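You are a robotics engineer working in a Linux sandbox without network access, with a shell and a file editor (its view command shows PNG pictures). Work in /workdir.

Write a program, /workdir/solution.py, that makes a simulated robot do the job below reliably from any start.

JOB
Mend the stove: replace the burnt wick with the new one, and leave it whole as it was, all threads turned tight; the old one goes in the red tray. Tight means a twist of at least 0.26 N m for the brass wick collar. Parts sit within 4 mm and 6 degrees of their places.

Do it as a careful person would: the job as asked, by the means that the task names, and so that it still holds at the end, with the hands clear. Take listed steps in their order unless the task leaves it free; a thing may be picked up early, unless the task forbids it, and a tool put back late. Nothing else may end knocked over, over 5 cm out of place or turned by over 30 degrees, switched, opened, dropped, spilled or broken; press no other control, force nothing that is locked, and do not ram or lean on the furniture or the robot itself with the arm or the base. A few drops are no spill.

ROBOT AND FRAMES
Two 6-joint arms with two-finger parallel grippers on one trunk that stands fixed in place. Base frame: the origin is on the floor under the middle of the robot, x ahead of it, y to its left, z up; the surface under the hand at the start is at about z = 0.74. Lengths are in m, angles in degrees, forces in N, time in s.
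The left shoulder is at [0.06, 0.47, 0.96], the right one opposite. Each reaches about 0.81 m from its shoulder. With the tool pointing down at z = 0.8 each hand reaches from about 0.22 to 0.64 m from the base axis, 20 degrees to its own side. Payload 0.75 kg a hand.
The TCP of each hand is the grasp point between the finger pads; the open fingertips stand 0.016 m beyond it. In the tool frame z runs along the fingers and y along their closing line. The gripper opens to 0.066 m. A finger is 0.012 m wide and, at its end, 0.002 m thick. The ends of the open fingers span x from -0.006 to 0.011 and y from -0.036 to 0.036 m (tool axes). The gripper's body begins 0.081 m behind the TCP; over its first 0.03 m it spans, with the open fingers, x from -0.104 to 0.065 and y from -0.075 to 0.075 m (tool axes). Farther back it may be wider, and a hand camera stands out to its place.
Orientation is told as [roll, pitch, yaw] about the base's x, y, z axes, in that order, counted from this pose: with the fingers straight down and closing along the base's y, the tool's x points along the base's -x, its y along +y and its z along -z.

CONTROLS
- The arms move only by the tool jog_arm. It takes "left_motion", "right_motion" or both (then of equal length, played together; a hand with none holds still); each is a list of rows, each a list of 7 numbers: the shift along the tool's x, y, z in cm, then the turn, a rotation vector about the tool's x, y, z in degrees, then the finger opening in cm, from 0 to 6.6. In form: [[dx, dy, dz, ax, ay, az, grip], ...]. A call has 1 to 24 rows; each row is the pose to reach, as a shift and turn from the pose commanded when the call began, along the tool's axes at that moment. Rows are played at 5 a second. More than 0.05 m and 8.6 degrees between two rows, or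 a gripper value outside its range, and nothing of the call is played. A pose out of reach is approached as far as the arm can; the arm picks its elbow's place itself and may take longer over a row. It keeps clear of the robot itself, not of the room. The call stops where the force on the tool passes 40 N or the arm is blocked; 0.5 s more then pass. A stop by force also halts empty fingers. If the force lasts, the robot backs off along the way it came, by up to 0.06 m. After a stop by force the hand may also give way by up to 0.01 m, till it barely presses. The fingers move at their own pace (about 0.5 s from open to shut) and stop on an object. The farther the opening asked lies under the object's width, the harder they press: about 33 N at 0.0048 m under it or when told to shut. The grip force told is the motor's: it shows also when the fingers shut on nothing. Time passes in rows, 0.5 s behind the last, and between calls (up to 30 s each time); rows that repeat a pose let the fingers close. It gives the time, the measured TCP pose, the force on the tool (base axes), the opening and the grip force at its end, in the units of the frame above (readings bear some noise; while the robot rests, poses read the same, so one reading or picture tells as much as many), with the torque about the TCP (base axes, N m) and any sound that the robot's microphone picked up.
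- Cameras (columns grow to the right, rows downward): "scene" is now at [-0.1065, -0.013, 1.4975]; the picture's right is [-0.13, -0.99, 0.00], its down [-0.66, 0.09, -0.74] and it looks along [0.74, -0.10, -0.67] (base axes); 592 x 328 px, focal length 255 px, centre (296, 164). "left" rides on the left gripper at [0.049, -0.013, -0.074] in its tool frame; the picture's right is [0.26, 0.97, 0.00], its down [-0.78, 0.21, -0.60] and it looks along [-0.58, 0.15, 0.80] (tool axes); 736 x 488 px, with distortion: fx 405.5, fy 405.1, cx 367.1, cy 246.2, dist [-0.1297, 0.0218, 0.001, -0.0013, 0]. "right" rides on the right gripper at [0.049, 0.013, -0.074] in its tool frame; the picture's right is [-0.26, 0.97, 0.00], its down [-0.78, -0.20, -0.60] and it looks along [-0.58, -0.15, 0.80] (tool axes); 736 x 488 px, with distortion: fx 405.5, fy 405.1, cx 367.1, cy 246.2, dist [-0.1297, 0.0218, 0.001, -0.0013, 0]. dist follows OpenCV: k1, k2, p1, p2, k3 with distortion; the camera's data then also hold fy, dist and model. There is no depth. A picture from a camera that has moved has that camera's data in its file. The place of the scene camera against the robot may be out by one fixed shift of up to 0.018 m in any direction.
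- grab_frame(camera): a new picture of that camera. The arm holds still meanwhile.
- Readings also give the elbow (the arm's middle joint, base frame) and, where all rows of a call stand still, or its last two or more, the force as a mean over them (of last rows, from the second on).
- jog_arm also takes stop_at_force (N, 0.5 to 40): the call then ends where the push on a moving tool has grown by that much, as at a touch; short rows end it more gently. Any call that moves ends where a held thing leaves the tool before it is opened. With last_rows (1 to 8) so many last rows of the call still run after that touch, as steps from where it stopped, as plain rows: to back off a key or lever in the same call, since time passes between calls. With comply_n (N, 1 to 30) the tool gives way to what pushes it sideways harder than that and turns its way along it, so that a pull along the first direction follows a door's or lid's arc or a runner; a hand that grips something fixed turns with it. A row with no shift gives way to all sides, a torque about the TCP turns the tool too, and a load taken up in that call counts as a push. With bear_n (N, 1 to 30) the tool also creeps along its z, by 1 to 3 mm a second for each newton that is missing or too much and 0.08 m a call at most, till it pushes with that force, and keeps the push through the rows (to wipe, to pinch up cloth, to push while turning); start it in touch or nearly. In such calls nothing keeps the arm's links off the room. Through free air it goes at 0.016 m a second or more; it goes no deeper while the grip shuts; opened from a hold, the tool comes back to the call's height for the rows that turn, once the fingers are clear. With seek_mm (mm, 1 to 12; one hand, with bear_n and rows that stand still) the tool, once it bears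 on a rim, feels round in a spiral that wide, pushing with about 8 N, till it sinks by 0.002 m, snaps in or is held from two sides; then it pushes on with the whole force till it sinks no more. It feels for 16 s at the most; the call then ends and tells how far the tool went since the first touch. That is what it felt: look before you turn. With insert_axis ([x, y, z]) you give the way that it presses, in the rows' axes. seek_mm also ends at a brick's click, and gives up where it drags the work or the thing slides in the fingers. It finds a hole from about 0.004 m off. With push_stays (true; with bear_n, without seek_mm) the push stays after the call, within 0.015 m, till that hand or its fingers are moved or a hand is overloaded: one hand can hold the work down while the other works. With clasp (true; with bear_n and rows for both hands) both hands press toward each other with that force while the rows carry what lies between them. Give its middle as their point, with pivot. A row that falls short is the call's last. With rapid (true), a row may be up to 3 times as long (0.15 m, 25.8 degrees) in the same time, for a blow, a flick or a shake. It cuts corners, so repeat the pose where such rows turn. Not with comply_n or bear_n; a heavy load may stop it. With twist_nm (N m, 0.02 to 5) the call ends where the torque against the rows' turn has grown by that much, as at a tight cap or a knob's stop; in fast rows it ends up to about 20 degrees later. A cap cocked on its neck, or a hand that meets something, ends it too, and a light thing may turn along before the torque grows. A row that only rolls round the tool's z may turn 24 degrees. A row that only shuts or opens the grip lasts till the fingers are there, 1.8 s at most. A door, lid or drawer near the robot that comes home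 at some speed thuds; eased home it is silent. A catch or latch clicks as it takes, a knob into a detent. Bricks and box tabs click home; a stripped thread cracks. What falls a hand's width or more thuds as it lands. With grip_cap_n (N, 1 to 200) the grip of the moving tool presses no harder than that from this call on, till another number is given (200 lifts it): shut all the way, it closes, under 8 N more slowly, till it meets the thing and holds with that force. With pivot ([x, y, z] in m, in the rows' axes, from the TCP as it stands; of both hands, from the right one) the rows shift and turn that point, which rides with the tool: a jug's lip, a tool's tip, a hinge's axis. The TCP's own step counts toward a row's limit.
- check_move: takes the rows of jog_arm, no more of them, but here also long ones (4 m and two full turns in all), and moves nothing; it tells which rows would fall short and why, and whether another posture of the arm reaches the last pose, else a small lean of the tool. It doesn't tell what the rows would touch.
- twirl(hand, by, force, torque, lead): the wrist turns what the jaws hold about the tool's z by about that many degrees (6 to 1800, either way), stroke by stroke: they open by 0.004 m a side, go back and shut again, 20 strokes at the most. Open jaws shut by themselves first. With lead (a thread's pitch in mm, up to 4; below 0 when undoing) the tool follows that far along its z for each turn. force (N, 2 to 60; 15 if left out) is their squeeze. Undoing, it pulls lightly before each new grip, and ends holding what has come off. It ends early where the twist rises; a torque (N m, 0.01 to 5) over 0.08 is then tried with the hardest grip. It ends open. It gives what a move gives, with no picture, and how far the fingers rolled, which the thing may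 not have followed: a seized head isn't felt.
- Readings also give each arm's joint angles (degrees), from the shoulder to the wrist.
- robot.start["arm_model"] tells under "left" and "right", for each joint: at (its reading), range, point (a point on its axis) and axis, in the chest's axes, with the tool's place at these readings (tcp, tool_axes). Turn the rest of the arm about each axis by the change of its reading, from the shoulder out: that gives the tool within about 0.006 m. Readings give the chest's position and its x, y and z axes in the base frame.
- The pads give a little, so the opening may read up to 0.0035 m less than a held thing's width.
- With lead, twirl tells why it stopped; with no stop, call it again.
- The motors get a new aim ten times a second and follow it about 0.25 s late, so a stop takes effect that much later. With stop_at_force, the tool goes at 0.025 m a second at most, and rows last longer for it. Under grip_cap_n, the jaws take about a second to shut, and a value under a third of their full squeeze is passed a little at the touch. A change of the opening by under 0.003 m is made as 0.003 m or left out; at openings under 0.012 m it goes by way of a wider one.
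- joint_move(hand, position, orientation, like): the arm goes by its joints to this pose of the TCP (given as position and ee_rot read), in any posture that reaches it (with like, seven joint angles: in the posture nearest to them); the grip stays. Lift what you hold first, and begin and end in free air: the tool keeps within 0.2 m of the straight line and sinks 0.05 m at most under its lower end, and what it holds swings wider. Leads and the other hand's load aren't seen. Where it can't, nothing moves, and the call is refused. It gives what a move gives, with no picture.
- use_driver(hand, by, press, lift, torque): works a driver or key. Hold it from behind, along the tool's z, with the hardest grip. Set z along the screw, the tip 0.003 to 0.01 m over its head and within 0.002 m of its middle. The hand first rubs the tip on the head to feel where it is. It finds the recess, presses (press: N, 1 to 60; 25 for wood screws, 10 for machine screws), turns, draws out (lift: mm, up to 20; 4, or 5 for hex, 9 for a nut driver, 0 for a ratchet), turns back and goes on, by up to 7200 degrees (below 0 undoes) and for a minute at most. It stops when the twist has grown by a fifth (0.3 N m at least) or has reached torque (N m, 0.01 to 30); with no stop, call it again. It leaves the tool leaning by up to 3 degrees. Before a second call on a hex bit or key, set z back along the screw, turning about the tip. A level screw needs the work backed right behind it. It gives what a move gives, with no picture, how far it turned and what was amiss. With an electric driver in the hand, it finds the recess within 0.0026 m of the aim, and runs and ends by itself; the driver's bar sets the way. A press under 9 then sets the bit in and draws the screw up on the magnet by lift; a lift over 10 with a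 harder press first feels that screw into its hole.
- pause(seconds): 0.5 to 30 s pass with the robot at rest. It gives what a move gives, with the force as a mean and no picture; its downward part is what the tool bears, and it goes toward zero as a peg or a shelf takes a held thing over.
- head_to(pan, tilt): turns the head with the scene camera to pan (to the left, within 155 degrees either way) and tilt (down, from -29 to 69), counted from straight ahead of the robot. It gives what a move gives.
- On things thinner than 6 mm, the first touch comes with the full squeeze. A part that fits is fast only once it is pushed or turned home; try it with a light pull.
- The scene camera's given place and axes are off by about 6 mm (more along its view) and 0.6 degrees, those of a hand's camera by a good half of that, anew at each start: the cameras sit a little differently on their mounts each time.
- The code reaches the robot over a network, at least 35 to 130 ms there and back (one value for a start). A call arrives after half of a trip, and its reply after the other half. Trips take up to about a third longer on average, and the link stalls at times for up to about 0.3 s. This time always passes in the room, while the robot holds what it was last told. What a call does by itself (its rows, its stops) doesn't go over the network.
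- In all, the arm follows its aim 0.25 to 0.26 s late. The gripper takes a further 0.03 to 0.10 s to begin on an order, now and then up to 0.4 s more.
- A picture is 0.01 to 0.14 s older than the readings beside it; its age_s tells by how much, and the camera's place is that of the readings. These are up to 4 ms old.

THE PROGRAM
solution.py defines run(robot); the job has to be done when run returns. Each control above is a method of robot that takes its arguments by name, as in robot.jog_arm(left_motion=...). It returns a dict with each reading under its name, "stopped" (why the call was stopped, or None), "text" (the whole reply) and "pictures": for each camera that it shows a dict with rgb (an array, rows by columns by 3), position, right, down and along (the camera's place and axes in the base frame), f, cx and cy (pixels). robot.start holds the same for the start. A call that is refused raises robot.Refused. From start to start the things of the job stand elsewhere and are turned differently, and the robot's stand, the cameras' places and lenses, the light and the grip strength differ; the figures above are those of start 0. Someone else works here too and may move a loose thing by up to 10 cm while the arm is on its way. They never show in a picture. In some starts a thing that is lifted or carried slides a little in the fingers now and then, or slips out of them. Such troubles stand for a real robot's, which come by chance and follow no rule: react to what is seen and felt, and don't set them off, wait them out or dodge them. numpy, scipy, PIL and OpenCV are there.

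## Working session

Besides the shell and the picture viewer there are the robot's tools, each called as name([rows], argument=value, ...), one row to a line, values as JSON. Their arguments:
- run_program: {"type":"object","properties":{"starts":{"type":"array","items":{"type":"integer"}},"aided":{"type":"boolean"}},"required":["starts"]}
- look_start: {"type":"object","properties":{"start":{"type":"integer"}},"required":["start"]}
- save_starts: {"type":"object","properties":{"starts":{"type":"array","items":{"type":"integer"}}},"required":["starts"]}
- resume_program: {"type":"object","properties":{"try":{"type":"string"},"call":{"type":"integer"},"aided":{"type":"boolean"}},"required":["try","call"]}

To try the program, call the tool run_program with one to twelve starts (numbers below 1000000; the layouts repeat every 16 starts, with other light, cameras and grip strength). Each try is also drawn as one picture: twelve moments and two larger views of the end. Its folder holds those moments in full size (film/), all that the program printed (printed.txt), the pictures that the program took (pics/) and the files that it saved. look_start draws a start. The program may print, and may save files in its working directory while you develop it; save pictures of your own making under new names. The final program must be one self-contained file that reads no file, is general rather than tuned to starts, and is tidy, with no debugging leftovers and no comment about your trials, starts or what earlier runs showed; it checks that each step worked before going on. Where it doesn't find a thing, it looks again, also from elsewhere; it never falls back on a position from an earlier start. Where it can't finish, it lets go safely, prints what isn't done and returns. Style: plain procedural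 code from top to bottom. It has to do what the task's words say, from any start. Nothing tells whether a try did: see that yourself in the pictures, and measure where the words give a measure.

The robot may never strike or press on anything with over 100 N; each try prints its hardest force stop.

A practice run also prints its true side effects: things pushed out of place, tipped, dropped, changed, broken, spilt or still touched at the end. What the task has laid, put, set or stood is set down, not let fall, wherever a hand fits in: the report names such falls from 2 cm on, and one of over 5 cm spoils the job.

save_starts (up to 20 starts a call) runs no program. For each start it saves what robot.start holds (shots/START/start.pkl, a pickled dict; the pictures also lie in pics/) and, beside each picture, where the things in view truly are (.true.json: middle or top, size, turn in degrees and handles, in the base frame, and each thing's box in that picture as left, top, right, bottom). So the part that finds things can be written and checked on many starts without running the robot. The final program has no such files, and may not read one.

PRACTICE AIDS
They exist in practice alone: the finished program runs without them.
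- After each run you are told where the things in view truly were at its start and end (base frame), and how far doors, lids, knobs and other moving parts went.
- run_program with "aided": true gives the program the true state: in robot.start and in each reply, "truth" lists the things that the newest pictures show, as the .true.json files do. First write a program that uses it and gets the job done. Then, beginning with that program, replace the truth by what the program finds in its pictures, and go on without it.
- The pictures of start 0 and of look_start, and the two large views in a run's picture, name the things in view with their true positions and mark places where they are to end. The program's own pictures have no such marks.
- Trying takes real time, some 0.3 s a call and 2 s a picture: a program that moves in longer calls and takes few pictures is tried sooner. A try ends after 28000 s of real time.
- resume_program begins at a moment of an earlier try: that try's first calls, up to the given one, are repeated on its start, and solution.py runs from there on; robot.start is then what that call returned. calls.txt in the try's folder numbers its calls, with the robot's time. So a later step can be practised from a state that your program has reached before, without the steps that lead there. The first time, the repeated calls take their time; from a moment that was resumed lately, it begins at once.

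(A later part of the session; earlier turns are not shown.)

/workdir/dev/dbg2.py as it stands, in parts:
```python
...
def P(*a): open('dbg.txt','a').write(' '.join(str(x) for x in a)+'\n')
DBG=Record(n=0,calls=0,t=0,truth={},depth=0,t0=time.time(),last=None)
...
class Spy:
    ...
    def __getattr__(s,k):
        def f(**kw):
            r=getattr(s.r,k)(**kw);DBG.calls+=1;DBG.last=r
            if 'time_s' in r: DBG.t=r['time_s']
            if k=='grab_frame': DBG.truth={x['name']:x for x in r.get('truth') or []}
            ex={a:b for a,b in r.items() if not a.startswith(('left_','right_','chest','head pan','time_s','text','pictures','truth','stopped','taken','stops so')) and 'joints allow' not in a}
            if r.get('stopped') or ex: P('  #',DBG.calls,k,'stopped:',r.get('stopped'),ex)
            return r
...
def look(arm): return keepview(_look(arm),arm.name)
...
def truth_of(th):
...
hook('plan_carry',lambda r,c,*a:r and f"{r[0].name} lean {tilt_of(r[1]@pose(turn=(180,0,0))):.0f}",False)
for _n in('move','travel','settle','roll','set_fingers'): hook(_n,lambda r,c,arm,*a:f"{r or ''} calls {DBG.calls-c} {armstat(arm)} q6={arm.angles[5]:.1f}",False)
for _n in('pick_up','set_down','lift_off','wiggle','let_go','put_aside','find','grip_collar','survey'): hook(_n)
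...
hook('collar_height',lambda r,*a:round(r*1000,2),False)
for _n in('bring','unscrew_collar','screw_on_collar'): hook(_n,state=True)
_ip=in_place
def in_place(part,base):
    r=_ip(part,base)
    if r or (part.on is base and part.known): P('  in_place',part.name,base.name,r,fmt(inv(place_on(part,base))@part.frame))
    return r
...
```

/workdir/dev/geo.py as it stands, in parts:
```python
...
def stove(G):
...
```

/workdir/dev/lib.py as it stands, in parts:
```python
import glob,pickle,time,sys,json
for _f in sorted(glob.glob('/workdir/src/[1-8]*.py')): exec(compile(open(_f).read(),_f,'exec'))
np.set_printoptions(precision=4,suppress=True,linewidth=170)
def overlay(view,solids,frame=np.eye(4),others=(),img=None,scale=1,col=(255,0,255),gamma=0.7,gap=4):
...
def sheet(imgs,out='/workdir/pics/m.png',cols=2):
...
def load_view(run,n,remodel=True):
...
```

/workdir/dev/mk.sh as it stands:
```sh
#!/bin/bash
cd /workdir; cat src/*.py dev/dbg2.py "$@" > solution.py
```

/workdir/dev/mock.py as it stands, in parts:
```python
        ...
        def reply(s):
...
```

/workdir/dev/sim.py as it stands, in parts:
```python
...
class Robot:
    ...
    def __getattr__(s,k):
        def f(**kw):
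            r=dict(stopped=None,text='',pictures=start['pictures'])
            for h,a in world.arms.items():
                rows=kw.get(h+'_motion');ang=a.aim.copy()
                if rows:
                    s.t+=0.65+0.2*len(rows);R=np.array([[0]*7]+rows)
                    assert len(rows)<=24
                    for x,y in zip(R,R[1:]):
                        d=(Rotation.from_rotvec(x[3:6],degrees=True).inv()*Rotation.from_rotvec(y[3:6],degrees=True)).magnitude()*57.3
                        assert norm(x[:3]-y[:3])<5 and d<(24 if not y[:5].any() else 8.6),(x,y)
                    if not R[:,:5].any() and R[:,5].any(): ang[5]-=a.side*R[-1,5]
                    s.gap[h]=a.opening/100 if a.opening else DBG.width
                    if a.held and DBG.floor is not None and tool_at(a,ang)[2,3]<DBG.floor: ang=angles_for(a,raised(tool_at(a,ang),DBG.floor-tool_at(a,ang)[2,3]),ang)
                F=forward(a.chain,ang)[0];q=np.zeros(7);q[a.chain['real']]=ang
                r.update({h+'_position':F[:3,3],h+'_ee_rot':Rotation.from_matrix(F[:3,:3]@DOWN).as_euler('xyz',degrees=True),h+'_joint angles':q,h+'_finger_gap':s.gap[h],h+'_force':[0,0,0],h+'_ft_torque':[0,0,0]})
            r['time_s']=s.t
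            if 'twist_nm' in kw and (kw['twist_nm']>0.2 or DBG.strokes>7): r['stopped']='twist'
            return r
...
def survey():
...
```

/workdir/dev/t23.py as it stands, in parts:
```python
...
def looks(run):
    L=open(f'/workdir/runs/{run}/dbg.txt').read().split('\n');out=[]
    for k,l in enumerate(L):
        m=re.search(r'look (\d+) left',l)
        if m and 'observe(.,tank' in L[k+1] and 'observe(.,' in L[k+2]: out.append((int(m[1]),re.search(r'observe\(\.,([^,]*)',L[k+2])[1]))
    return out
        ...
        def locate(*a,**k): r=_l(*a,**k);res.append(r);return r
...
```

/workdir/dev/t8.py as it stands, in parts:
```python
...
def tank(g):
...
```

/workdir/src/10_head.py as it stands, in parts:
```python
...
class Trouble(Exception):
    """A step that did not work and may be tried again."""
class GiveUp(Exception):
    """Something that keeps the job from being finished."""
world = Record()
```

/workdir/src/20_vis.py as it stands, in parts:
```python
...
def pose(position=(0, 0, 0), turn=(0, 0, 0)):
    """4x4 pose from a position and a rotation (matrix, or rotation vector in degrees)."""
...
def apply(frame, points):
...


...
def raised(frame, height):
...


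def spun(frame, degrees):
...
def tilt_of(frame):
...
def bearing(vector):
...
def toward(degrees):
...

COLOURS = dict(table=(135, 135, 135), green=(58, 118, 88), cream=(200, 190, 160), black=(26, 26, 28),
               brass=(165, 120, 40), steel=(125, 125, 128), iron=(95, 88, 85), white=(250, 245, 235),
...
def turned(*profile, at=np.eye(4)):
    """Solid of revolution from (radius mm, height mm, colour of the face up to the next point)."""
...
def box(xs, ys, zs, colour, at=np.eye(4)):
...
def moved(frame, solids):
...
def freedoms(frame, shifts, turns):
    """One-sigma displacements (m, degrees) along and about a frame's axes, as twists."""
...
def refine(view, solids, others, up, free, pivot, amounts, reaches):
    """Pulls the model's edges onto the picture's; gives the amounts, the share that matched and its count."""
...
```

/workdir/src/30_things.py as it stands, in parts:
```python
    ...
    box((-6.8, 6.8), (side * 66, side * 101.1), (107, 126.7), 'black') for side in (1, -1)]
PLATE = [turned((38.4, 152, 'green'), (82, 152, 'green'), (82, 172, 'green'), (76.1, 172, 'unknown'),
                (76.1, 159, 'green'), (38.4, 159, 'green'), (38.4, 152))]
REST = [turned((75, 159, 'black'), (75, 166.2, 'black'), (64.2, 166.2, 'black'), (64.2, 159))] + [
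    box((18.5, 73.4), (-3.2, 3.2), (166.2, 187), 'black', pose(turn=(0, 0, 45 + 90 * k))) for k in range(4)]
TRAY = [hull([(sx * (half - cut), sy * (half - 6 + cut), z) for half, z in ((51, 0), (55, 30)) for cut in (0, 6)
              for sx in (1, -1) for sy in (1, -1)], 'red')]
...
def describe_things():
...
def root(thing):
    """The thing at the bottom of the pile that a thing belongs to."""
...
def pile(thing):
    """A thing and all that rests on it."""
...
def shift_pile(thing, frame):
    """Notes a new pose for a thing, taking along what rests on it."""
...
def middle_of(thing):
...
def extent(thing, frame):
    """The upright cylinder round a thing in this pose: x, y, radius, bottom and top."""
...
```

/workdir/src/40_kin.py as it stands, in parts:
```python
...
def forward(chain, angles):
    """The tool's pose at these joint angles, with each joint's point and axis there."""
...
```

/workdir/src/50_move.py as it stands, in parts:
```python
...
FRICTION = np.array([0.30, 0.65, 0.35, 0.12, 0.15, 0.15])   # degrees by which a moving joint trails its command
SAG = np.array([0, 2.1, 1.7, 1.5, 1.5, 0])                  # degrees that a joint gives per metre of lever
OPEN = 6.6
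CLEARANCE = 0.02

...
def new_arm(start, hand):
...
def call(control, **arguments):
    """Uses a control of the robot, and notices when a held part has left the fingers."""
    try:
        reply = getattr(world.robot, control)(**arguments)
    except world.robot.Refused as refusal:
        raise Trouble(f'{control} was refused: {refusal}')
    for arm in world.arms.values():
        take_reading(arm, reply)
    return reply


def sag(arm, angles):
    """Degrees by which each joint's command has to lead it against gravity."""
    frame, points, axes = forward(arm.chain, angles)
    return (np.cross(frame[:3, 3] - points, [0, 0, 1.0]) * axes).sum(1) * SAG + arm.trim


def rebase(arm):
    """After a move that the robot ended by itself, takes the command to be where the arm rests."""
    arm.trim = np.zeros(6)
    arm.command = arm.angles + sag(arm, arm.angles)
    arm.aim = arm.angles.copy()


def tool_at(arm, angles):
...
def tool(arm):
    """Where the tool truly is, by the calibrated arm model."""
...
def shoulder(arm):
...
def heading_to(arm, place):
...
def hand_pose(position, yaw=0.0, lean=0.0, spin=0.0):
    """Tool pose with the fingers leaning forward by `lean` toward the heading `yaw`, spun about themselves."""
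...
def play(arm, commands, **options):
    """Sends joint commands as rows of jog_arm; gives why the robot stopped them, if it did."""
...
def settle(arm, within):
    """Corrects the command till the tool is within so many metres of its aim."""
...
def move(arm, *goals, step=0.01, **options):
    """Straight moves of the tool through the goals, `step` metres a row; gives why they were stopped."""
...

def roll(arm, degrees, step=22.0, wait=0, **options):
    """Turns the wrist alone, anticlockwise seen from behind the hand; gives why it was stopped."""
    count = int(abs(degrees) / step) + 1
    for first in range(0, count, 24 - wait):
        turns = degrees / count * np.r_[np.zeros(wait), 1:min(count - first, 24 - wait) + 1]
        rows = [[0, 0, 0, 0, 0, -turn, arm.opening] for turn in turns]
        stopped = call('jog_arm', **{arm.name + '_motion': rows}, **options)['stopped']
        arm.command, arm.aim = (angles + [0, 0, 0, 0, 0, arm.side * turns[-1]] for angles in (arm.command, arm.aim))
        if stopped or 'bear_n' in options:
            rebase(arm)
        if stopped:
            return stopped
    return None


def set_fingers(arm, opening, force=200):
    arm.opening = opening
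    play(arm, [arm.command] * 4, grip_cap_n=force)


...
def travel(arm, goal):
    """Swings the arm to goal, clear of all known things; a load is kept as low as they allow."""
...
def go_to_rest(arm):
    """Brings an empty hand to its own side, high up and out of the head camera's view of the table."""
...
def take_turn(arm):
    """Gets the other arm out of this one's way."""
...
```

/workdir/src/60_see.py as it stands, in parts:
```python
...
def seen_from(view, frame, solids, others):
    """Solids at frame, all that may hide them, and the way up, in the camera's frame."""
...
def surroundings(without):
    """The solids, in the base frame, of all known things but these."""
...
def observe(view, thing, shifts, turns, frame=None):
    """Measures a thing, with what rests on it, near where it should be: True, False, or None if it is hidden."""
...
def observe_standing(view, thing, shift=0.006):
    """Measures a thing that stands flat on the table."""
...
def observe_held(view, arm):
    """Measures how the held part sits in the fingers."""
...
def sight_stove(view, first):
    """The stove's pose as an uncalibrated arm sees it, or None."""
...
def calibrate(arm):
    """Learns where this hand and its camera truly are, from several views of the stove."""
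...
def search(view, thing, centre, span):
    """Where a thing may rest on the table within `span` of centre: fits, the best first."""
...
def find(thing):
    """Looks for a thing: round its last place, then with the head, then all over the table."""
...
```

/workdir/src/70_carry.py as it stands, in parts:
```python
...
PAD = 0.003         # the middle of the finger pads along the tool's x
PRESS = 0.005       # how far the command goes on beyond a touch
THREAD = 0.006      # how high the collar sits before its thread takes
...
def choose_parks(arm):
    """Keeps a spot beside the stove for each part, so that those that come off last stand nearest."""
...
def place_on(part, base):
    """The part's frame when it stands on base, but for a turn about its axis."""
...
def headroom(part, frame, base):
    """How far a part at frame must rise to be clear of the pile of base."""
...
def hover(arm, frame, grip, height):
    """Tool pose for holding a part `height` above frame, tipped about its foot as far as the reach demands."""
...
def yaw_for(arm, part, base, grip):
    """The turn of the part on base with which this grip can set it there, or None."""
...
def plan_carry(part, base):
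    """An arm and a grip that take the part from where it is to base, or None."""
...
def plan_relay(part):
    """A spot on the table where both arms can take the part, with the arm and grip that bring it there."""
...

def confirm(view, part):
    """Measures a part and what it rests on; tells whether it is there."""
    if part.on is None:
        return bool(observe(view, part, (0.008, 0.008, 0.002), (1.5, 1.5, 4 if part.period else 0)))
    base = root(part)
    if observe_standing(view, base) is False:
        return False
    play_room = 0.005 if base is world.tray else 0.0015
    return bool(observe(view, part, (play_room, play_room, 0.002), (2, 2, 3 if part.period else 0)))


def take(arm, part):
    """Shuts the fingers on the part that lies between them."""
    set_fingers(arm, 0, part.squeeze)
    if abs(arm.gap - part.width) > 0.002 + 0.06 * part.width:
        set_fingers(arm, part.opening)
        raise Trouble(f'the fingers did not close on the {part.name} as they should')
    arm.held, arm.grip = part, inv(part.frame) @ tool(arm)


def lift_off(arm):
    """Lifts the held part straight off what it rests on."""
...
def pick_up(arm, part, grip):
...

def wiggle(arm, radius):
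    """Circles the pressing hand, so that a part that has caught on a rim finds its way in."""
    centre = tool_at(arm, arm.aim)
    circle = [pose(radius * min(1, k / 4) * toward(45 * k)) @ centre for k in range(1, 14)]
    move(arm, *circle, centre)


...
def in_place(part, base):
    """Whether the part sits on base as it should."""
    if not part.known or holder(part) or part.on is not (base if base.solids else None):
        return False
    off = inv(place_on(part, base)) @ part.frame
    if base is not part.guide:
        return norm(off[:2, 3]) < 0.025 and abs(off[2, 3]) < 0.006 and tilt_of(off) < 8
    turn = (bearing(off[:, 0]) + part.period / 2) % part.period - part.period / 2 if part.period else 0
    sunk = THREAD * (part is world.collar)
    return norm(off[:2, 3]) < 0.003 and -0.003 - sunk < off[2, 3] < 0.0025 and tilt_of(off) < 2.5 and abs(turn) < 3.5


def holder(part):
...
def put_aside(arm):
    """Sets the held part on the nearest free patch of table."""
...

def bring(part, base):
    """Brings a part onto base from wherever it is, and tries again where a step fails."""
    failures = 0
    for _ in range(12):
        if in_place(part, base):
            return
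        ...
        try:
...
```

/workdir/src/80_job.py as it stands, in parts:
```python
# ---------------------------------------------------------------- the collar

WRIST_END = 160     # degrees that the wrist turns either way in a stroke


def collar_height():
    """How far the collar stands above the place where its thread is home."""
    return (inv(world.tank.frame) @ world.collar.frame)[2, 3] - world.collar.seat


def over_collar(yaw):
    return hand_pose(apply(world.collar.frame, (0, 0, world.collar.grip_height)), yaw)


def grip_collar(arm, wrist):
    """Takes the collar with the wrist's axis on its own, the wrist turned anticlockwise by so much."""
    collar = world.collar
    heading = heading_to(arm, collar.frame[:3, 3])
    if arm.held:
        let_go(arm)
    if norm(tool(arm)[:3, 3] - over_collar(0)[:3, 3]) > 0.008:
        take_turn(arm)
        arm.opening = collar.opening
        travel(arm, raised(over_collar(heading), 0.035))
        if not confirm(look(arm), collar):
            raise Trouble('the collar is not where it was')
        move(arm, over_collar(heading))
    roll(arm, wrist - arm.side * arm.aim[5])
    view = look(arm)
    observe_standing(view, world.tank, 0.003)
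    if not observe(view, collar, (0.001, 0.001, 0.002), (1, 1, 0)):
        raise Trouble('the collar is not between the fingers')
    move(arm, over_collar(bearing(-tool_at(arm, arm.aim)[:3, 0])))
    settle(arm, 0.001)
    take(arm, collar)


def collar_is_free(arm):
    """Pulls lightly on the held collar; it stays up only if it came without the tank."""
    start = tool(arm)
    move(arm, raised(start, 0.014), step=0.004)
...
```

View /workdir/pics/m.png

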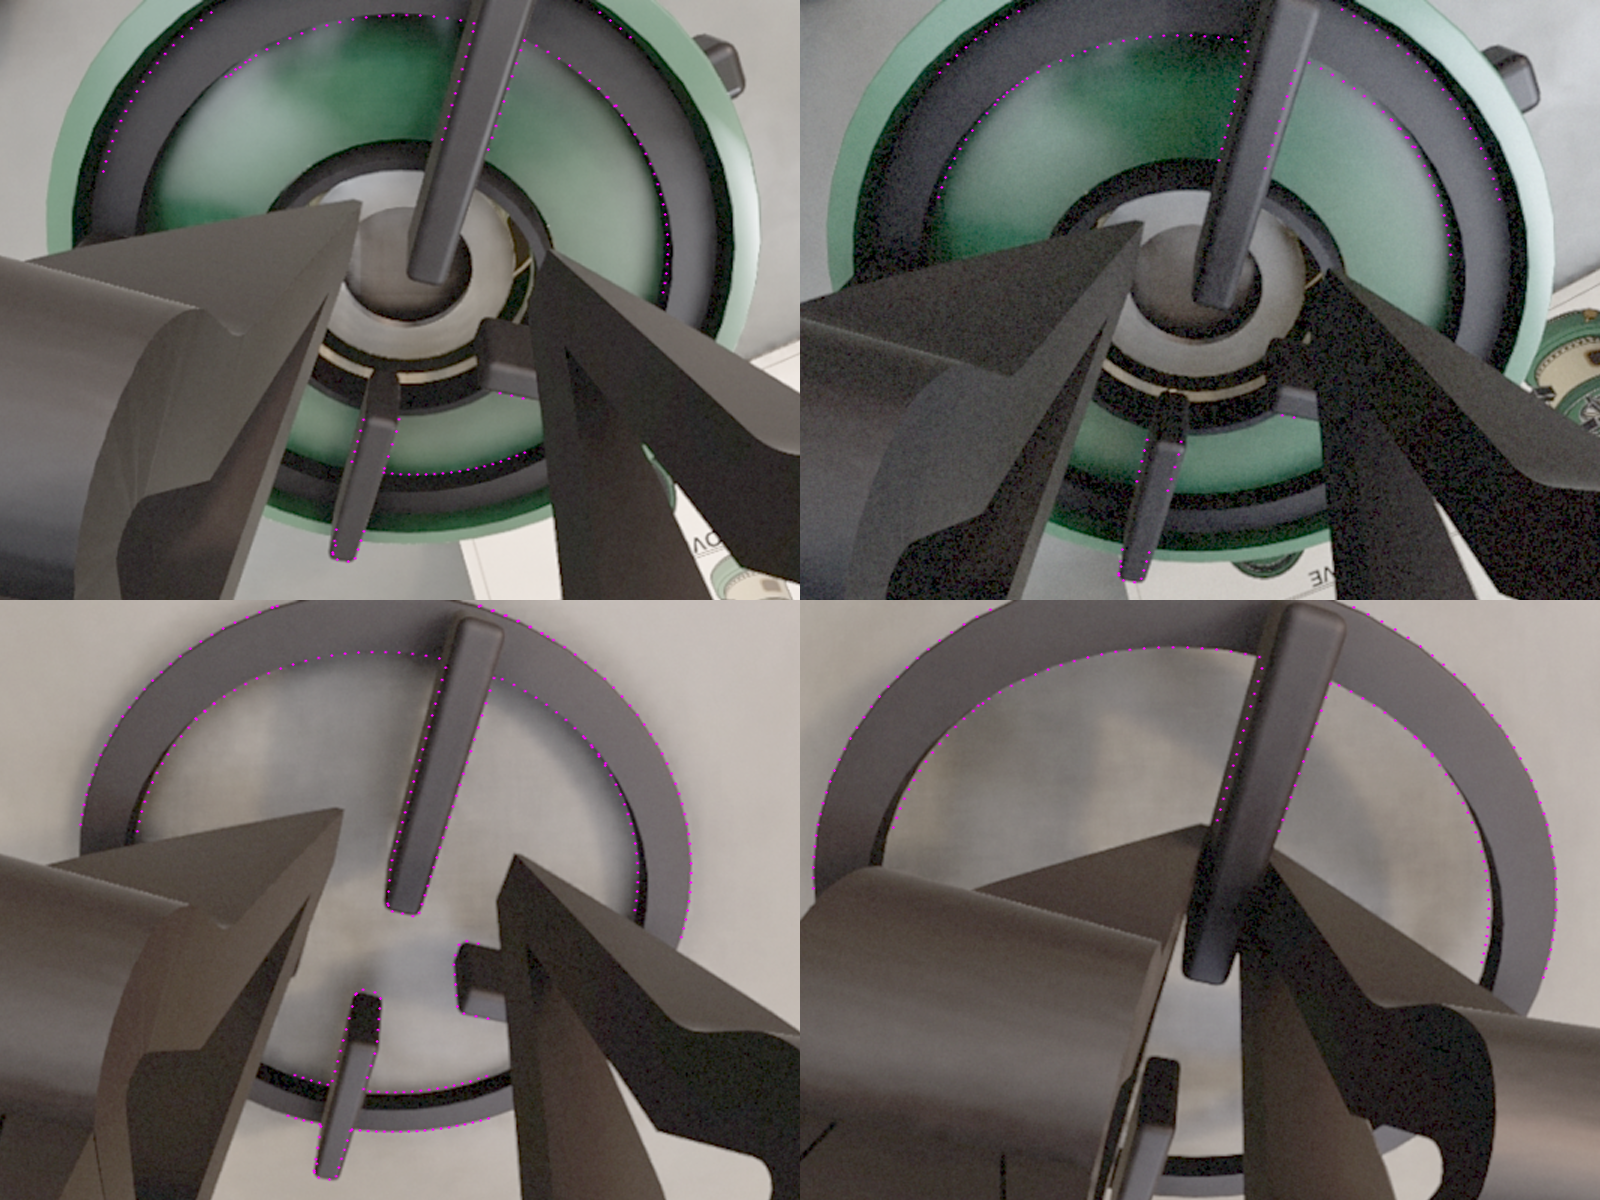

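```bash
cd /workdir && cat > dev/t25.py <<'E'
exec(open('/workdir/dev/lib.py').read())
import re
name=sys.argv[1]
def looks(run):
    L=open(f'/workdir/runs/{run}/dbg.txt').read().split('\n');out=[];cur=''
    for k,l in enumerate(L):
        if l.startswith('bring('): cur=l[6:].split(',')[0]
        m=re.search(r'look (\d+) left',l)
        if m and cur==name and 'observe' in L[k+1]: out.append(int(m[1]))
    return out
def REST_(p): return [turned((p[0],159,'black'),(p[0],p[1],'black'),(p[2],p[1],'black'),(p[2],159))]+[box((p[3],p[4]),(-p[5],p[5]),(p[1],p[6]),'black',pose(turn=(0,0,45+90*k))) for k in range(4)]
def PLATE_(p): return [turned((p[0],152,'green'),(p[5],152,'green'),(p[1],p[2],'green'),(p[3],p[2],'unknown'),(p[3],p[4],'unknown'),(72,p[4],'green'),(p[0],p[4],'green'),(p[0],152))]
p0={'pan rest':[75,166.2,65,18.5,73.4,3.8,187],'top plate':[38.4,82,172,76.1,159,82]}[name];build={'pan rest':REST_,'top plate':PLATE_}[name]
if name=='pan rest': PLATE[:]=PLATE_([38.4,82,172,76.1,159,82])
V=[]
for run in ('017_start1','017_start7','017_start0','017_start15'):
    ns=looks(run);ns=ns if len(ns)<7 else ns[:1]+ns[-6:]
    for n in ns[:1 if '15' in run else 9]:
        v=load_view(run,n);p=next(t for t in world.things if t.name==name)
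        if not root(p).known: continue
        if p.on and not world.worker.held: observe_standing(v,world.tank)
        fr=p.frame;others=surroundings([p])
        r=locate(v,moved(pose((0,0,-p.seat)),build(p0)),fr,freedoms(pose(middle_of(p)),0.003,(2,2,3 if p.period else 0)),others)
        V.append((v,r['frame'],others,p.seat,(run,n,p.on is not None,bool(world.worker.held))))
def score(p,show=False):
    out=[]
    for v,fr,others,seat,tag in V:
        cam=inv(v['pose']);free=freedoms(cam@fr,0.002,(1,1,2))
        a,sh,n,_=refine(v,*seen_from(v,fr,moved(pose((0,0,-seat)),build(p)),others),free,(cam@fr)[:3,3],np.zeros(6),(4,2.5,2));out.append(sh)
    if show: print([(t[4][1:],round(s,2)) for t,s in zip(V,out)])
    return np.mean(out)
p=np.array(p0,float);best=score(p,True);print(len(V),best)
for step in (0.8,0.4):
    for k in range(len(p)):
        for sgn in (1,-1):
            while True:
                q=p.copy();q[k]+=sgn*step;s=score(q)
                if s>best+0.001: p,best=q,s
                else: break
    print(step,p,best)
score(p,True)
E
export OMP_NUM_THREADS=1 OPENBLAS_NUM_THREADS=1; python3 dev/t25.py 'pan rest' > /tmp/a.txt & python3 dev/t25.py 'top plate' > /tmp/b.txt; wait; cat /tmp/a.txt /tmp/b.txt | sed -e 's/np.float64//g' -e 's/True/T/g' -e 's/False/F/g'
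```

```text
[((8, T, F), (0.53)), ((9, F, T), (0.72)), ((10, F, F), (0.72)), ((59, F, F), (0.71)), ((60, F, T), (0.75)), ((61, T, F), (0.55)), ((9, T, F), (0.53)), ((70, F, F), (0.74)), ((71, F, T), (0.71)), ((72, T, F), (0.56)), ((73, T, F), (0.49)), ((74, F, T), (0.63)), ((75, T, F), (0.55)), ((8, T, F), (0.66)), ((16, T, F), (0.64)), ((17, F, T), (0.7)), ((18, F, F), (0.71)), ((89, F, F), (0.72)), ((90, F, T), (0.63)), ((91, T, F), (0.64)), ((8, T, F), (0.48))]
21 0.6362799484212268
0.8 [ 75.8 165.4  65.   19.3  74.2   3.8 186.2] 0.7240226438867637
0.4 [ 75.8 165.4  65.   19.3  74.2   3.8 186.2] 0.7240226438867637
[((8, T, F), (0.51)), ((9, F, T), (0.93)), ((10, F, F), (0.81)), ((59, F, F), (0.79)), ((60, F, T), (0.91)), ((61, T, F), (0.54)), ((9, T, F), (0.52)), ((70, F, F), (0.85)), ((71, F, T), (0.9)), ((72, T, F), (0.59)), ((73, T, F), (0.5)), ((74, F, T), (0.85)), ((75, T, F), (0.52)), ((8, T, F), (0.68)), ((16, T, F), (0.68)), ((17, F, T), (0.95)), ((18, F, F), (0.85)), ((89, F, F), (0.85)), ((90, F, T), (0.85)), ((91, T, F), (0.62)), ((8, T, F), (0.51))]
[((11, T, F), (0.83)), ((12, F, T), (0.28)), ((13, F, F), (0.6)), ((56, F, F), (0.6)), ((57, F, T), (0.53)), ((58, T, F), (0.84)), ((22, T, F), (0.82)), ((23, F, T), (0.27)), ((24, F, F), (0.59)), ((67, F, F), (0.57)), ((68, F, T), (0.61)), ((69, T, F), (0.79)), ((19, T, F), (0.82)), ((20, F, T), (0.21)), ((21, F, F), (0.58)), ((86, F, F), (0.56)), ((87, F, T), (0.65)), ((88, T, F), (0.83))]
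18 0.6088140008716668
0.8 [ 38.4  82.  172.   76.1 159.   82. ] 0.6088140008716668
0.4 [ 38.4  82.  172.   76.1 159.4  82. ] 0.6146660462856104
[((11, T, F), (0.84)), ((12, F, T), (0.27)), ((13, F, F), (0.6)), ((56, F, F), (0.61)), ((57, F, T), (0.53)), ((58, T, F), (0.82)), ((22, T, F), (0.81)), ((23, F, T), (0.25)), ((24, F, F), (0.62)), ((67, F, F), (0.6)), ((68, F, T), (0.62)), ((69, T, F), (0.79)), ((19, T, F), (0.82)), ((20, F, T), (0.22)), ((21, F, F), (0.61)), ((86, F, F), (0.58)), ((87, F, T), (0.64)), ((88, T, F), (0.83))]
```

```bash
cd /workdir && python3 - <<'E'
s=open('src/30_things.py').read()
a=s.index("PLATE = [");b=s.index("TRAY = [")
s=s[:a]+"""PLATE = [turned((38.4, 152, 'green'), (82, 152, 'green'), (82, 172, 'green'), (76.1, 172, 'unknown'),
                (76.1, 159.4, 'unknown'), (72, 159.4, 'green'), (38.4, 159.4, 'green'), (38.4, 152))]
REST = [turned((75.6, 159, 'black'), (75.6, 165.4, 'black'), (65, 165.4, 'black'), (65, 159))] + [
    box((19.3, 74.2), (-3.8, 3.8), (165.4, 186.4), 'black', pose(turn=(0, 0, 45 + 90 * k))) for k in range(4)]
"""+s[b:]
open('src/30_things.py','w').write(s)
E
cat > dev/t24.py <<'E'
exec(open('/workdir/dev/lib.py').read())
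ims=[]
for run,n in (('017_start1',12),('017_start0',20),('017_start1',13),('017_start1',57)):
    v=load_view(run,n);p=world.plate
    r=locate(v,p.solids,p.frame,freedoms(tool(world.worker),(0.002,0.001,0.002) if n!=13 else 0.003,(2,3,2)),surroundings([p]));print(r['share'],r['amounts'])
    im=overlay(v,p.solids,r['frame'],surroundings([p]),gamma=0.7,gap=7,scale=1.2)
    ims.append(im[:540,(250 if n!=13 else 200):])
sheet(ims)
E
python3 dev/t24.py
```

```text
0.3349301445389075 [-0.2055 -0.243   0.7755  1.8705  0.1302  0.2721]
0.3805241766713946 [ 0.2286  0.8881  0.8502  0.1594 -0.0723 -0.158 ]
0.5934486891717389 [-0.1119 -0.0865  0.2439  0.4446 -0.0388  0.1067]
0.6108076267354735 [ 0.0936  0.6499  0.2184  0.49   -0.0274 -0.0262]
```

View /workdir/pics/m.png

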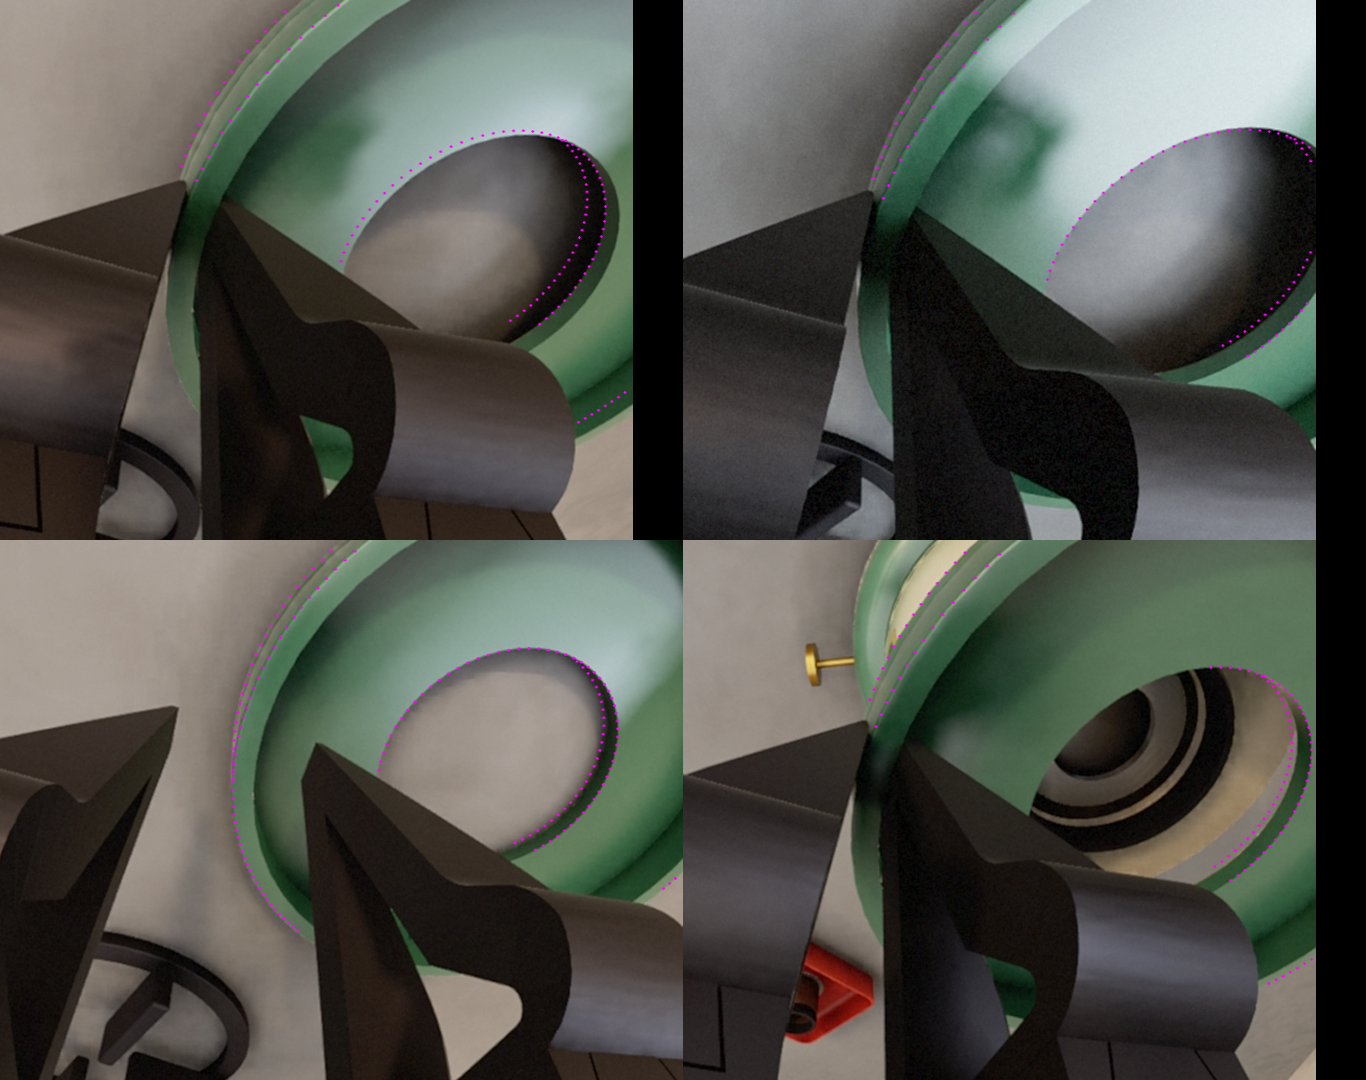

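```bash
cd /workdir && cat > dev/t26.py <<'E'
import sys,glob
src=''.join(open(f).read() for f in sorted(glob.glob('/workdir/src/[1-8]*.py')))
lib=open('/workdir/dev/lib.py').read().split('\n');exec(lib[0])
exec(compile(src.replace('green=(58, 118, 88)','green='+sys.argv[1]),'s','exec'));exec('\n'.join(lib[2:]))
import re
R={}
_l=locate;res=[]
def locate(*a,**k): r=_l(*a,**k);res.append(r);return r
for run in sys.argv[2:]:
    L=open(f'/workdir/runs/{run}/dbg.txt').read().split('\n')
    for k,l in enumerate(L):
        m=re.search(r'look (\d+) left',l)
        if not m or not re.search('observe|sight',L[k+1]): continue
        t=L[k+1]+L[k+2]
        if not re.search('plate|sight|chimney|rest',t) and not ('held' in t): continue
        v=load_view(run,int(m[1]));j=k+1
        while re.search('observe|sight',L[j]):
            res.clear();mm=re.search(r'observe\(\.,([^,]*)',L[j])
            if 'sight' in L[j]: sight_stove(v,'True' in L[j]);key='sight'
            elif 'held' in L[j]: key='held '+world.worker.held.name;observe_held(v,world.worker);res[:]=res[:1]
            elif mm[1]=='tank': observe_standing(v,world.tank,0.004);key='tank+'+pile(world.tank)[-1].name+(' held' if world.worker.held else '')
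            else:
                p=next(t for t in world.things if t.name==mm[1]);observe(v,p,(0.003,0.003,0.002),(2,2,3 if p.period else 0));key=p.name+(' on' if p.on else '')
            if res: R.setdefault(key,[]).append(res[-1]['share'])
            j+=1
for k,r in sorted(R.items()): print(k.ljust(26),len(r),'mean %.2f min %.2f'%(np.mean(r),min(r)))
E
export OMP_NUM_THREADS=1 OPENBLAS_NUM_THREADS=1; R="017_start1 017_start0"; python3 dev/t26.py '(58,118,88)' $R > /tmp/a.txt & python3 dev/t26.py '(95,160,130)' $R > /tmp/b.txt; wait;python3 dev/t26.py '(78,145,112)' $R > /tmp/c.txt;  paste /tmp/a.txt <(cut -c27- /tmp/b.txt) <(cut -c27- /tmp/c.txt)
```

```text
chimney                    4 mean 0.88 min 0.87	 4 mean 0.88 min 0.87	 4 mean 0.88 min 0.87
chimney on                 12 mean 0.87 min 0.86	 12 mean 0.87 min 0.86	 12 mean 0.87 min 0.86
held burner cone           5 mean 0.75 min 0.69	 5 mean 0.75 min 0.69	 5 mean 0.75 min 0.69
held burnt wick            2 mean 0.88 min 0.86	 2 mean 0.88 min 0.86	 2 mean 0.88 min 0.86
held chimney               8 mean 0.82 min 0.72	 8 mean 0.82 min 0.72	 8 mean 0.82 min 0.72
held flame spreader        4 mean 0.79 min 0.77	 4 mean 0.79 min 0.77	 4 mean 0.79 min 0.77
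held new wick              2 mean 0.68 min 0.67	 2 mean 0.68 min 0.68	 2 mean 0.68 min 0.68
held pan rest              4 mean 0.93 min 0.87	 4 mean 0.93 min 0.86	 4 mean 0.93 min 0.86
held top plate             4 mean 0.49 min 0.33	 4 mean 0.55 min 0.43	 4 mean 0.52 min 0.39
held wick collar           4 mean 0.77 min 0.72	 4 mean 0.77 min 0.72	 4 mean 0.77 min 0.72
pan rest                   4 mean 0.82 min 0.77	 4 mean 0.82 min 0.77	 4 mean 0.82 min 0.77
pan rest on                8 mean 0.59 min 0.50	 8 mean 0.54 min 0.36	 8 mean 0.57 min 0.48
red tray                   1 mean 0.10 min 0.10	 1 mean 0.10 min 0.10	 1 mean 0.10 min 0.10
sight                      10 mean 0.66 min 0.63	 10 mean 0.66 min 0.64	 10 mean 0.66 min 0.64
tank+chimney               12 mean 0.77 min 0.74	 12 mean 0.78 min 0.74	 12 mean 0.78 min 0.74
tank+chimney held          2 mean 0.55 min 0.47	 2 mean 0.52 min 0.42	 2 mean 0.54 min 0.45
tank+new wick held         2 mean 0.75 min 0.73	 2 mean 0.73 min 0.69	 2 mean 0.75 min 0.72
tank+pan rest              8 mean 0.50 min 0.48	 8 mean 0.53 min 0.52	 8 mean 0.52 min 0.50
tank+top plate             4 mean 0.58 min 0.46	 4 mean 0.59 min 0.46	 4 mean 0.59 min 0.47
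tank+top plate held        2 mean 0.65 min 0.62	 2 mean 0.72 min 0.68	 2 mean 0.66 min 0.64
tank+wick collar held      2 mean 0.69 min 0.59	 2 mean 0.67 min 0.60	 2 mean 0.69 min 0.60
tank+wick tube held        2 mean 0.79 min 0.76	 2 mean 0.78 min 0.73	 2 mean 0.80 min 0.77
top plate                  4 mean 0.60 min 0.58	 4 mean 0.68 min 0.62	 4 mean 0.65 min 0.61
top plate on               4 mean 0.82 min 0.82	 4 mean 0.82 min 0.81	 4 mean 0.83 min 0.82
```

```bash
cd /workdir && python3 - <<'E'
def sub(f,a,b,n=1):
    s=open('src/'+f).read();assert a in s,(f,a);open('src/'+f,'w').write(s.replace(a,b,n))
def between(f,a,b,new):
    s=open('src/'+f).read();i=s.index(a);j=s.index(b,i) if b else len(s);open('src/'+f,'w').write(s[:i]+new+s[j:])
sub('20_vis.py','green=(58, 118, 88)','green=(78, 145, 112)')
# moving
sub('50_move.py',"SAG = np.array([0, 2.1, 1.7, 1.5, 1.5, 0])                  # degrees that a joint gives per metre of lever\n",
 "SAG = np.array([0, 2.1, 1.7, 1.5, 1.5, 0])                  # degrees that a joint gives per metre of lever\nSAG_FORCE = 10.0                                            # the load (N) at the tool that would give as much\n")
sub('50_move.py','"""Uses a control of the robot, and notices when a held part has left the fingers."""','"""Uses a control of the robot and notes the readings of its reply."""')
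sub('50_move.py','''    """Degrees by which each joint's command has to lead it against gravity."""
    frame, points, axes = forward(arm.chain, angles)
    return (np.cross(frame[:3, 3] - points, [0, 0, 1.0]) * axes).sum(1) * SAG + arm.trim''','''    """Degrees by which each joint's command has to lead it against gravity, less what it is to push down."""
    frame, points, axes = forward(arm.chain, angles)
    levers = (np.cross(frame[:3, 3] - points, [0, 0, 1.0]) * axes).sum(1)
    return levers * SAG * (1 - arm.push / SAG_FORCE) + arm.trim''')
sub('50_move.py',"    arm.trim = np.zeros(6)\n    arm.command","    arm.trim, arm.push = np.zeros(6), 0\n    arm.command")
between('50_move.py','def roll(','def set_fingers','''def press(arm, force):
    """Pushes straight down with about so many newtons, till told otherwise."""
    arm.push = force
    play(arm, [arm.aim + sag(arm, arm.aim)] * 2)


def roll(arm, degrees, step=22.0, **options):
    """Turns the wrist alone, anticlockwise seen from behind the hand; gives why it was stopped."""
    count = int(abs(degrees) / step) + 1
    for first in range(0, count, 22):
        turns = degrees / count * np.arange(1, min(count - first, 22) + 1)
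        rows = [[0, 0, 0, 0, 0, -turn, arm.opening] for turn in np.r_[turns, turns[-1], turns[-1]]]
        stopped = call('jog_arm', **{arm.name + '_motion': rows}, **options)['stopped']
        arm.command, arm.aim = (angles + [0, 0, 0, 0, 0, arm.side * turns[-1]] for angles in (arm.command, arm.aim))
        if stopped:
            rebase(arm)
            return stopped
    return None


''')
# carrying
sub('70_carry.py','PRESS = 0.005 ','PRESS = 0.004 ')
between('70_carry.py','def confirm(','def take(','''def centre_on_guide(part):
    """Notes a part that sits on its guide as being exactly on its axis, so that errors do not add up."""
    place = place_on(part, part.guide)
    off = inv(place) @ part.frame
    shift_pile(part, place @ pose((0, 0, off[2, 3] * (part is world.collar)), (0, 0, bearing(off[:, 0]))))


def confirm(view, part):
    """Measures a part and what it rests on; tells whether it is there."""
    if part.on is None:
        return bool(observe(view, part, (0.008, 0.008, 0.002), (1.5, 1.5, 4 if part.period else 0)))
    observe_standing(view, root(part))
    play_room = 0.005 if part.on is world.tray else 0.0015
    return bool(observe(view, part, (play_room, play_room, 0.002), (2, 2, 3 if part.period else 0)))


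def check_base(view, base):
    """Looks past the held part at where it is to go; a shift of a few millimetres is taken for a poor view."""
    bottom = root(base)
    before = bottom.frame
    if observe_standing(view, bottom, 0.008 if base is world.tray else 0.003) is False:
        bottom.known = False
        raise Trouble(f'the {bottom.name} is not where it was')
    if norm(bottom.frame[:2, 3] - before[:2, 3]) < 0.005:
        shift_pile(bottom, before)


''')
between('70_carry.py','def wiggle(','def in_place','''def wiggle(arm, centre, radius):
    """Circles the pressing hand, so that a part that has caught on a rim finds its way in."""
    circle = [pose(radius * min(1, k / 4) * toward(45 * k)) @ centre for k in range(1, 14)]
    move(arm, *circle, centre)


def lower(arm, goal, entry):
    """Lowers the held part to goal, minding the fit that begins `entry` above it; tells whether it got there."""
    target = goal @ arm.grip
    move(arm, raised(target, entry + 0.006))
    settle(arm, 0.0008 if entry else 0.002)
    for level in [entry - 0.006] * (entry > 0.015) + [0]:
        for radius in (0.004, 0.006, 0.008, None):
            move(arm, raised(target, level - PRESS), step=0.004)
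            height = tool(arm)[2, 3] - target[2, 3]
            if height < level + (0.003 if entry else 0.008):
                break
            if radius is None or not entry:
                return False
            wiggle(arm, raised(target, height - PRESS), radius)
    if entry:
        move(arm, raised(target, height))
    return True


def let_go(arm):
    """Takes the push off the held part and opens the fingers."""
    part, arm.held = arm.held, None
    arm.trim, arm.aim = np.zeros(6), arm.angles.copy()
    press(arm, 0)
    set_fingers(arm, part.opening)


def set_down(arm, base):
    """Carries the held part to base, sets it there and looks at how it sits."""
    part = arm.held
    yaw = yaw_for(arm, part, base, arm.grip)
    if yaw is None:
        raise Trouble(f'the {part.name} cannot be set on the {base.name} with this grip')
    goal = spun(place_on(part, base), yaw)
    height = headroom(part, goal, base)
    travel(arm, hover(arm, goal, arm.grip, height))
    view = look(arm)
    observe_held(view, arm)
    if base.solids:
        check_base(view, base)
    goal = spun(place_on(part, base), yaw)
    if not lower(arm, goal, part.entry if base is part.guide else 0):
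        move(arm, hover(arm, goal, arm.grip, height))
        raise Trouble(f'the {part.name} does not go down on the {base.name}')
    let_go(arm)
    part.frame, part.on, part.fallen = goal, base if base.solids else None, False
    move(arm, hover(arm, goal, arm.grip, 0.035))
    if not confirm(look(arm), part):
        part.known, part.on, part.fallen = False, None, True
        raise Trouble(f'the {part.name} did not stay where it was set')


''')
sub('70_carry.py',"norm(off[:2, 3]) < 0.003 and -0.003 - sunk < off[2, 3] < 0.0025 and tilt_of(off) < 2.5 and abs(turn) < 3.5","norm(off[:2, 3]) < 0.004 and -0.004 - sunk < off[2, 3] < 0.003 and tilt_of(off) < 3.2 and abs(turn) < 3.5")
between('70_carry.py','def bring(',None,'''def carry_on(part, base, rest_first):
    """Does the next thing that it takes to get a part onto base."""
    arm, base_lost = holder(part), base.solids and not root(base).known
    if arm and (rest_first or base_lost):
        put_aside(arm)
    elif arm:
        set_down(arm, base)
    elif base_lost:
        find(root(base))
    elif not root(part).known:
        find(root(part))
    else:
        plan = plan_carry(part, base)
        stop, (arm, grip) = (base, plan) if plan else plan_relay(part)
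        pick_up(arm, part, grip)
        set_down(arm, stop)


def bring(part, base):
    """Brings a part onto base from wherever it is, and tries again where a step fails."""
    failures = 0
    for _ in range(15):
        if in_place(part, base):
            if base is part.guide:
                centre_on_guide(part)
            return
        try:
            carry_on(part, base, rest_first=failures % 3 == 2)
        except Trouble as trouble:
            print(f'Trying again: {trouble}.')
            failures += 1
    raise GiveUp(f'the {part.name} could not be set on the {base.name}')


''')
open('src/80_job.py','w').write('''# ---------------------------------------------------------------- the collar

WRIST_END = 160     # degrees that the wrist turns either way in a stroke
TIGHT = 0.26        # N m that the collar needs
TWIST = 0.40        # N m that it is given


def collar_height():
    """How far the collar stands above the place where its thread is home."""
    return (inv(world.tank.frame) @ world.collar.frame)[2, 3] - world.collar.seat


def over_collar(yaw):
    return hand_pose(apply(world.collar.frame, (0, 0, world.collar.grip_height)), yaw)


def measure_collar(arm):
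    if not confirm(look(arm), world.collar):
        world.tank.known = False
        raise Trouble('the collar is not where it was')
    centre_on_guide(world.collar)


def close_on_collar(arm, wrist):
    collar = world.collar
    if norm(tool(arm)[:3, 3] - over_collar(0)[:3, 3]) > 0.01:
        heading = heading_to(arm, collar.frame[:3, 3])
        take_turn(arm)
        arm.opening = collar.opening
        travel(arm, raised(over_collar(heading), 0.035))
        measure_collar(arm)
        move(arm, over_collar(heading))
    roll(arm, wrist - arm.side * arm.aim[5])
    measure_collar(arm)
    move(arm, over_collar(bearing(-tool_at(arm, arm.aim)[:3, 0])))
    settle(arm, 0.001)
    take(arm, collar)


def grip_collar(arm, wrist):
    """Takes the collar anew, with the wrist's axis on its own and the wrist turned anticlockwise by so much."""
    if arm.held:
        let_go(arm)
    for _ in range(4):
        try:
            if not world.tank.known:
                find(world.tank)
            return close_on_collar(arm, wrist)
        except Trouble as trouble:
            print(f'Trying again: {trouble}.')
            move(arm, raised(tool(arm), 0.035))
    raise GiveUp('the collar cannot be gripped')


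def collar_is_free(arm):
    """Pulls lightly on the held collar; it stays up only if it comes without the tank."""
    start, collar = tool(arm), world.collar
    move(arm, raised(start, 0.016), step=0.004)
    collar.on = None
    if tool(arm)[2, 3] - start[2, 3] > 0.007:
        observe(look(arm), world.tank, (0.002, 0.002, 0.004), (0.5, 0.5, 0))
    free, collar.on = collar_height() > THREAD + 0.004, world.tank
    if not free:
        move(arm, start, step=0.004)
    return free


def unscrew_collar(arm):
    """Turns the collar off its thread, stroke by stroke; the hand presses at first so that the tank stays put."""
    for stroke in range(10):
        grip_collar(arm, -WRIST_END)
        last_turn = collar_height() > THREAD - 0.0018 or stroke > 3
        if stroke == 0:
            press(arm, 10)
            roll(arm, 18, step=3)
            if abs(arm.torque[2]) > TWIST:
                raise GiveUp('the collar does not come loose')
            press(arm, 0)
        roll(arm, WRIST_END - arm.side * arm.aim[5], step=15)
        try:
            if last_turn and collar_is_free(arm):
                return lift_off(arm)
        except Trouble as trouble:
            if world.collar.fallen:
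                return print(f'Trying again: {trouble}.')
            raise
    raise GiveUp('the collar does not come off its thread')


def run_collar_down(arm):
    """Turns the collar down its thread till it meets its seat; gives the torque that friction alone showed."""
    friction = []
    for _ in range(8):
        grip_collar(arm, WRIST_END)
        height = collar_height()
        press(arm, 4)
        if not roll(arm, -2 * WRIST_END, step=14 if height > 0.0033 else 7, twist_nm=0.15):
            friction.append(arm.torque[2])
        elif height < 0.003:
            return np.median(friction) if friction else 0.1
    raise GiveUp('the collar does not run down its thread')


def tighten_collar(arm, friction):
    """Tightens the collar in small steps, pressing so that the tank stays put; grips anew where it slips."""
    best = 0
    for wrist in (20, 55, 5, 40, -10):
        grip_collar(arm, wrist)
        press(arm, 12)
        twists = [0]
        while len(twists) < 14 and max(twists) - 0.12 < twists[-1] < TWIST:
            roll(arm, -2)
            twists.append(arm.torque[2] - friction)
        best = max(best, *twists)
        roll(arm, 2)
        if best >= TWIST:
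            break
    let_go(arm)
    move(arm, raised(tool(arm), 0.035))
    measure_collar(arm)
    if best < TIGHT + 0.04 or collar_height() > 0.002:
        raise GiveUp(f'the collar is not tight (it took {best:.2f} N m)')


# ---------------------------------------------------------------- the job

def get_ready():
    """Finds the things, and calibrates the arm that is nearer to the stove."""
    survey()
    rough = world.tank.frame[:3, 3].copy()
    world.worker = min(world.arms.values(), key=lambda arm: norm(rough - shoulder(arm)))
    world.far_edge = rough[0] + 0.17
    calibrate(world.worker)
    world.head_error = np.r_[(world.tank.frame[:3, 3] - rough)[:2], 0]
    for thing in (world.tray, world.new_wick):
        shift_pile(thing, pose(world.head_error) @ thing.frame)
    choose_parks(world.worker)


def mend_stove(to_do):
    """Does the job, striking each stage off the list as it is done."""
    w = world
    get_ready()
    for part in reversed(w.covers):
        bring(part, w.parks[part])
    unscrew_collar(w.worker)
    bring(w.collar, w.parks[w.collar])
    to_do.pop(0)
    bring(w.old_wick, w.tray)
    to_do.pop(0)
    bring(w.new_wick, w.tank)
    to_do.pop(0)
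    bring(w.collar, w.tank)
    tighten_collar(w.worker, run_collar_down(w.worker))
    to_do.pop(0)
    for part in w.covers:
        bring(part, part.guide)
    to_do.pop(0)


def stand_back(arm):
    """Leaves what the hand holds on the table, or on its thread, and gets the hand clear."""
    try:
        if arm.held and arm.held.on is None:
            put_aside(arm)
    except (Trouble, GiveUp) as trouble:
        print(f'While putting a part aside: {trouble}.')
    try:
        if arm.held and arm.held.on is None:
            move(arm, raised(tool(arm), world.table - extent(arm.held, arm.held.frame)[3]), stop_at_force=10)
        if arm.held:
            let_go(arm)
            move(arm, raised(tool(arm), 0.035))
        go_to_rest(arm)
    except Trouble as trouble:
        print(f'While standing back: {trouble}.')


def run(robot):
    vars(world).update(robot=robot, table=0.74, near_edge=0.22, far_edge=0.76, head_error=np.zeros(3), parks={})
    world.arms = {hand: new_arm(robot.start, hand) for hand in ('left', 'right')}
    describe_things()
    to_do = ['taking the stove apart', 'putting the burnt wick in the red tray', 'fitting the new wick',
             'screwing the collar tight', 'putting the stove together']
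    try:
        mend_stove(to_do)
    except (Trouble, GiveUp) as trouble:
        print(f'Stopped: {trouble}.')
    for arm in sorted(world.arms.values(), key=lambda arm: arm.held is None):
        stand_back(arm)
    print('Not done: ' + ', '.join(to_do) + '.' if to_do else 'The stove is mended.')
''')
s=open('dev/dbg2.py').read()
s=s.replace("('bring','unscrew_collar','screw_on_collar')","('bring','unscrew_collar','run_collar_down','tighten_collar')").replace("'roll','set_fingers')","'roll','set_fingers','press')")
s=s.replace("""tilt {tilt_of(th.frame):.1f} {truth_of(th)}\"""","""tilt {tilt_of(th.frame):.1f} yaw {bearing(th.frame[:,0])-90:.1f} {truth_of(th)}\"""")
s=s.replace("P('  #',DBG.calls,k,'stopped:',r.get('stopped'),ex)","P('  #',DBG.calls,k,'stopped:',r.get('stopped'),ex);r['stopped']=r.get('stopped') and r['stopped'][:20]")
open('dev/dbg2.py','w').write(s)
s=open('dev/sim.py').read()
s=s.replace("h+'_ft_torque':[0,0,0]","h+'_ft_torque':[0,0,0.5*(a.push>11)]")
open('dev/sim.py','w').write(s)
E
sed -i 's/def confirm(view, part):/def confirm(view, part):/' src/70_carry.py; bash dev/mk.sh; export OMP_NUM_THREADS=1 OPENBLAS_NUM_THREADS=1; python3 dev/sim.py 0 & python3 dev/sim.py 15; wait
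```

```text
The stove is mended.
15 t 585 calls 235 looks 60 cpu 3 [' left lean 10', ' left lean 45', ' left lean 0']
The stove is mended.
0 t 630 calls 250 looks 67 cpu 4 [' None', ' left lean 10', ' right lean 10', ' left lean 10', ' left lean 0']
```

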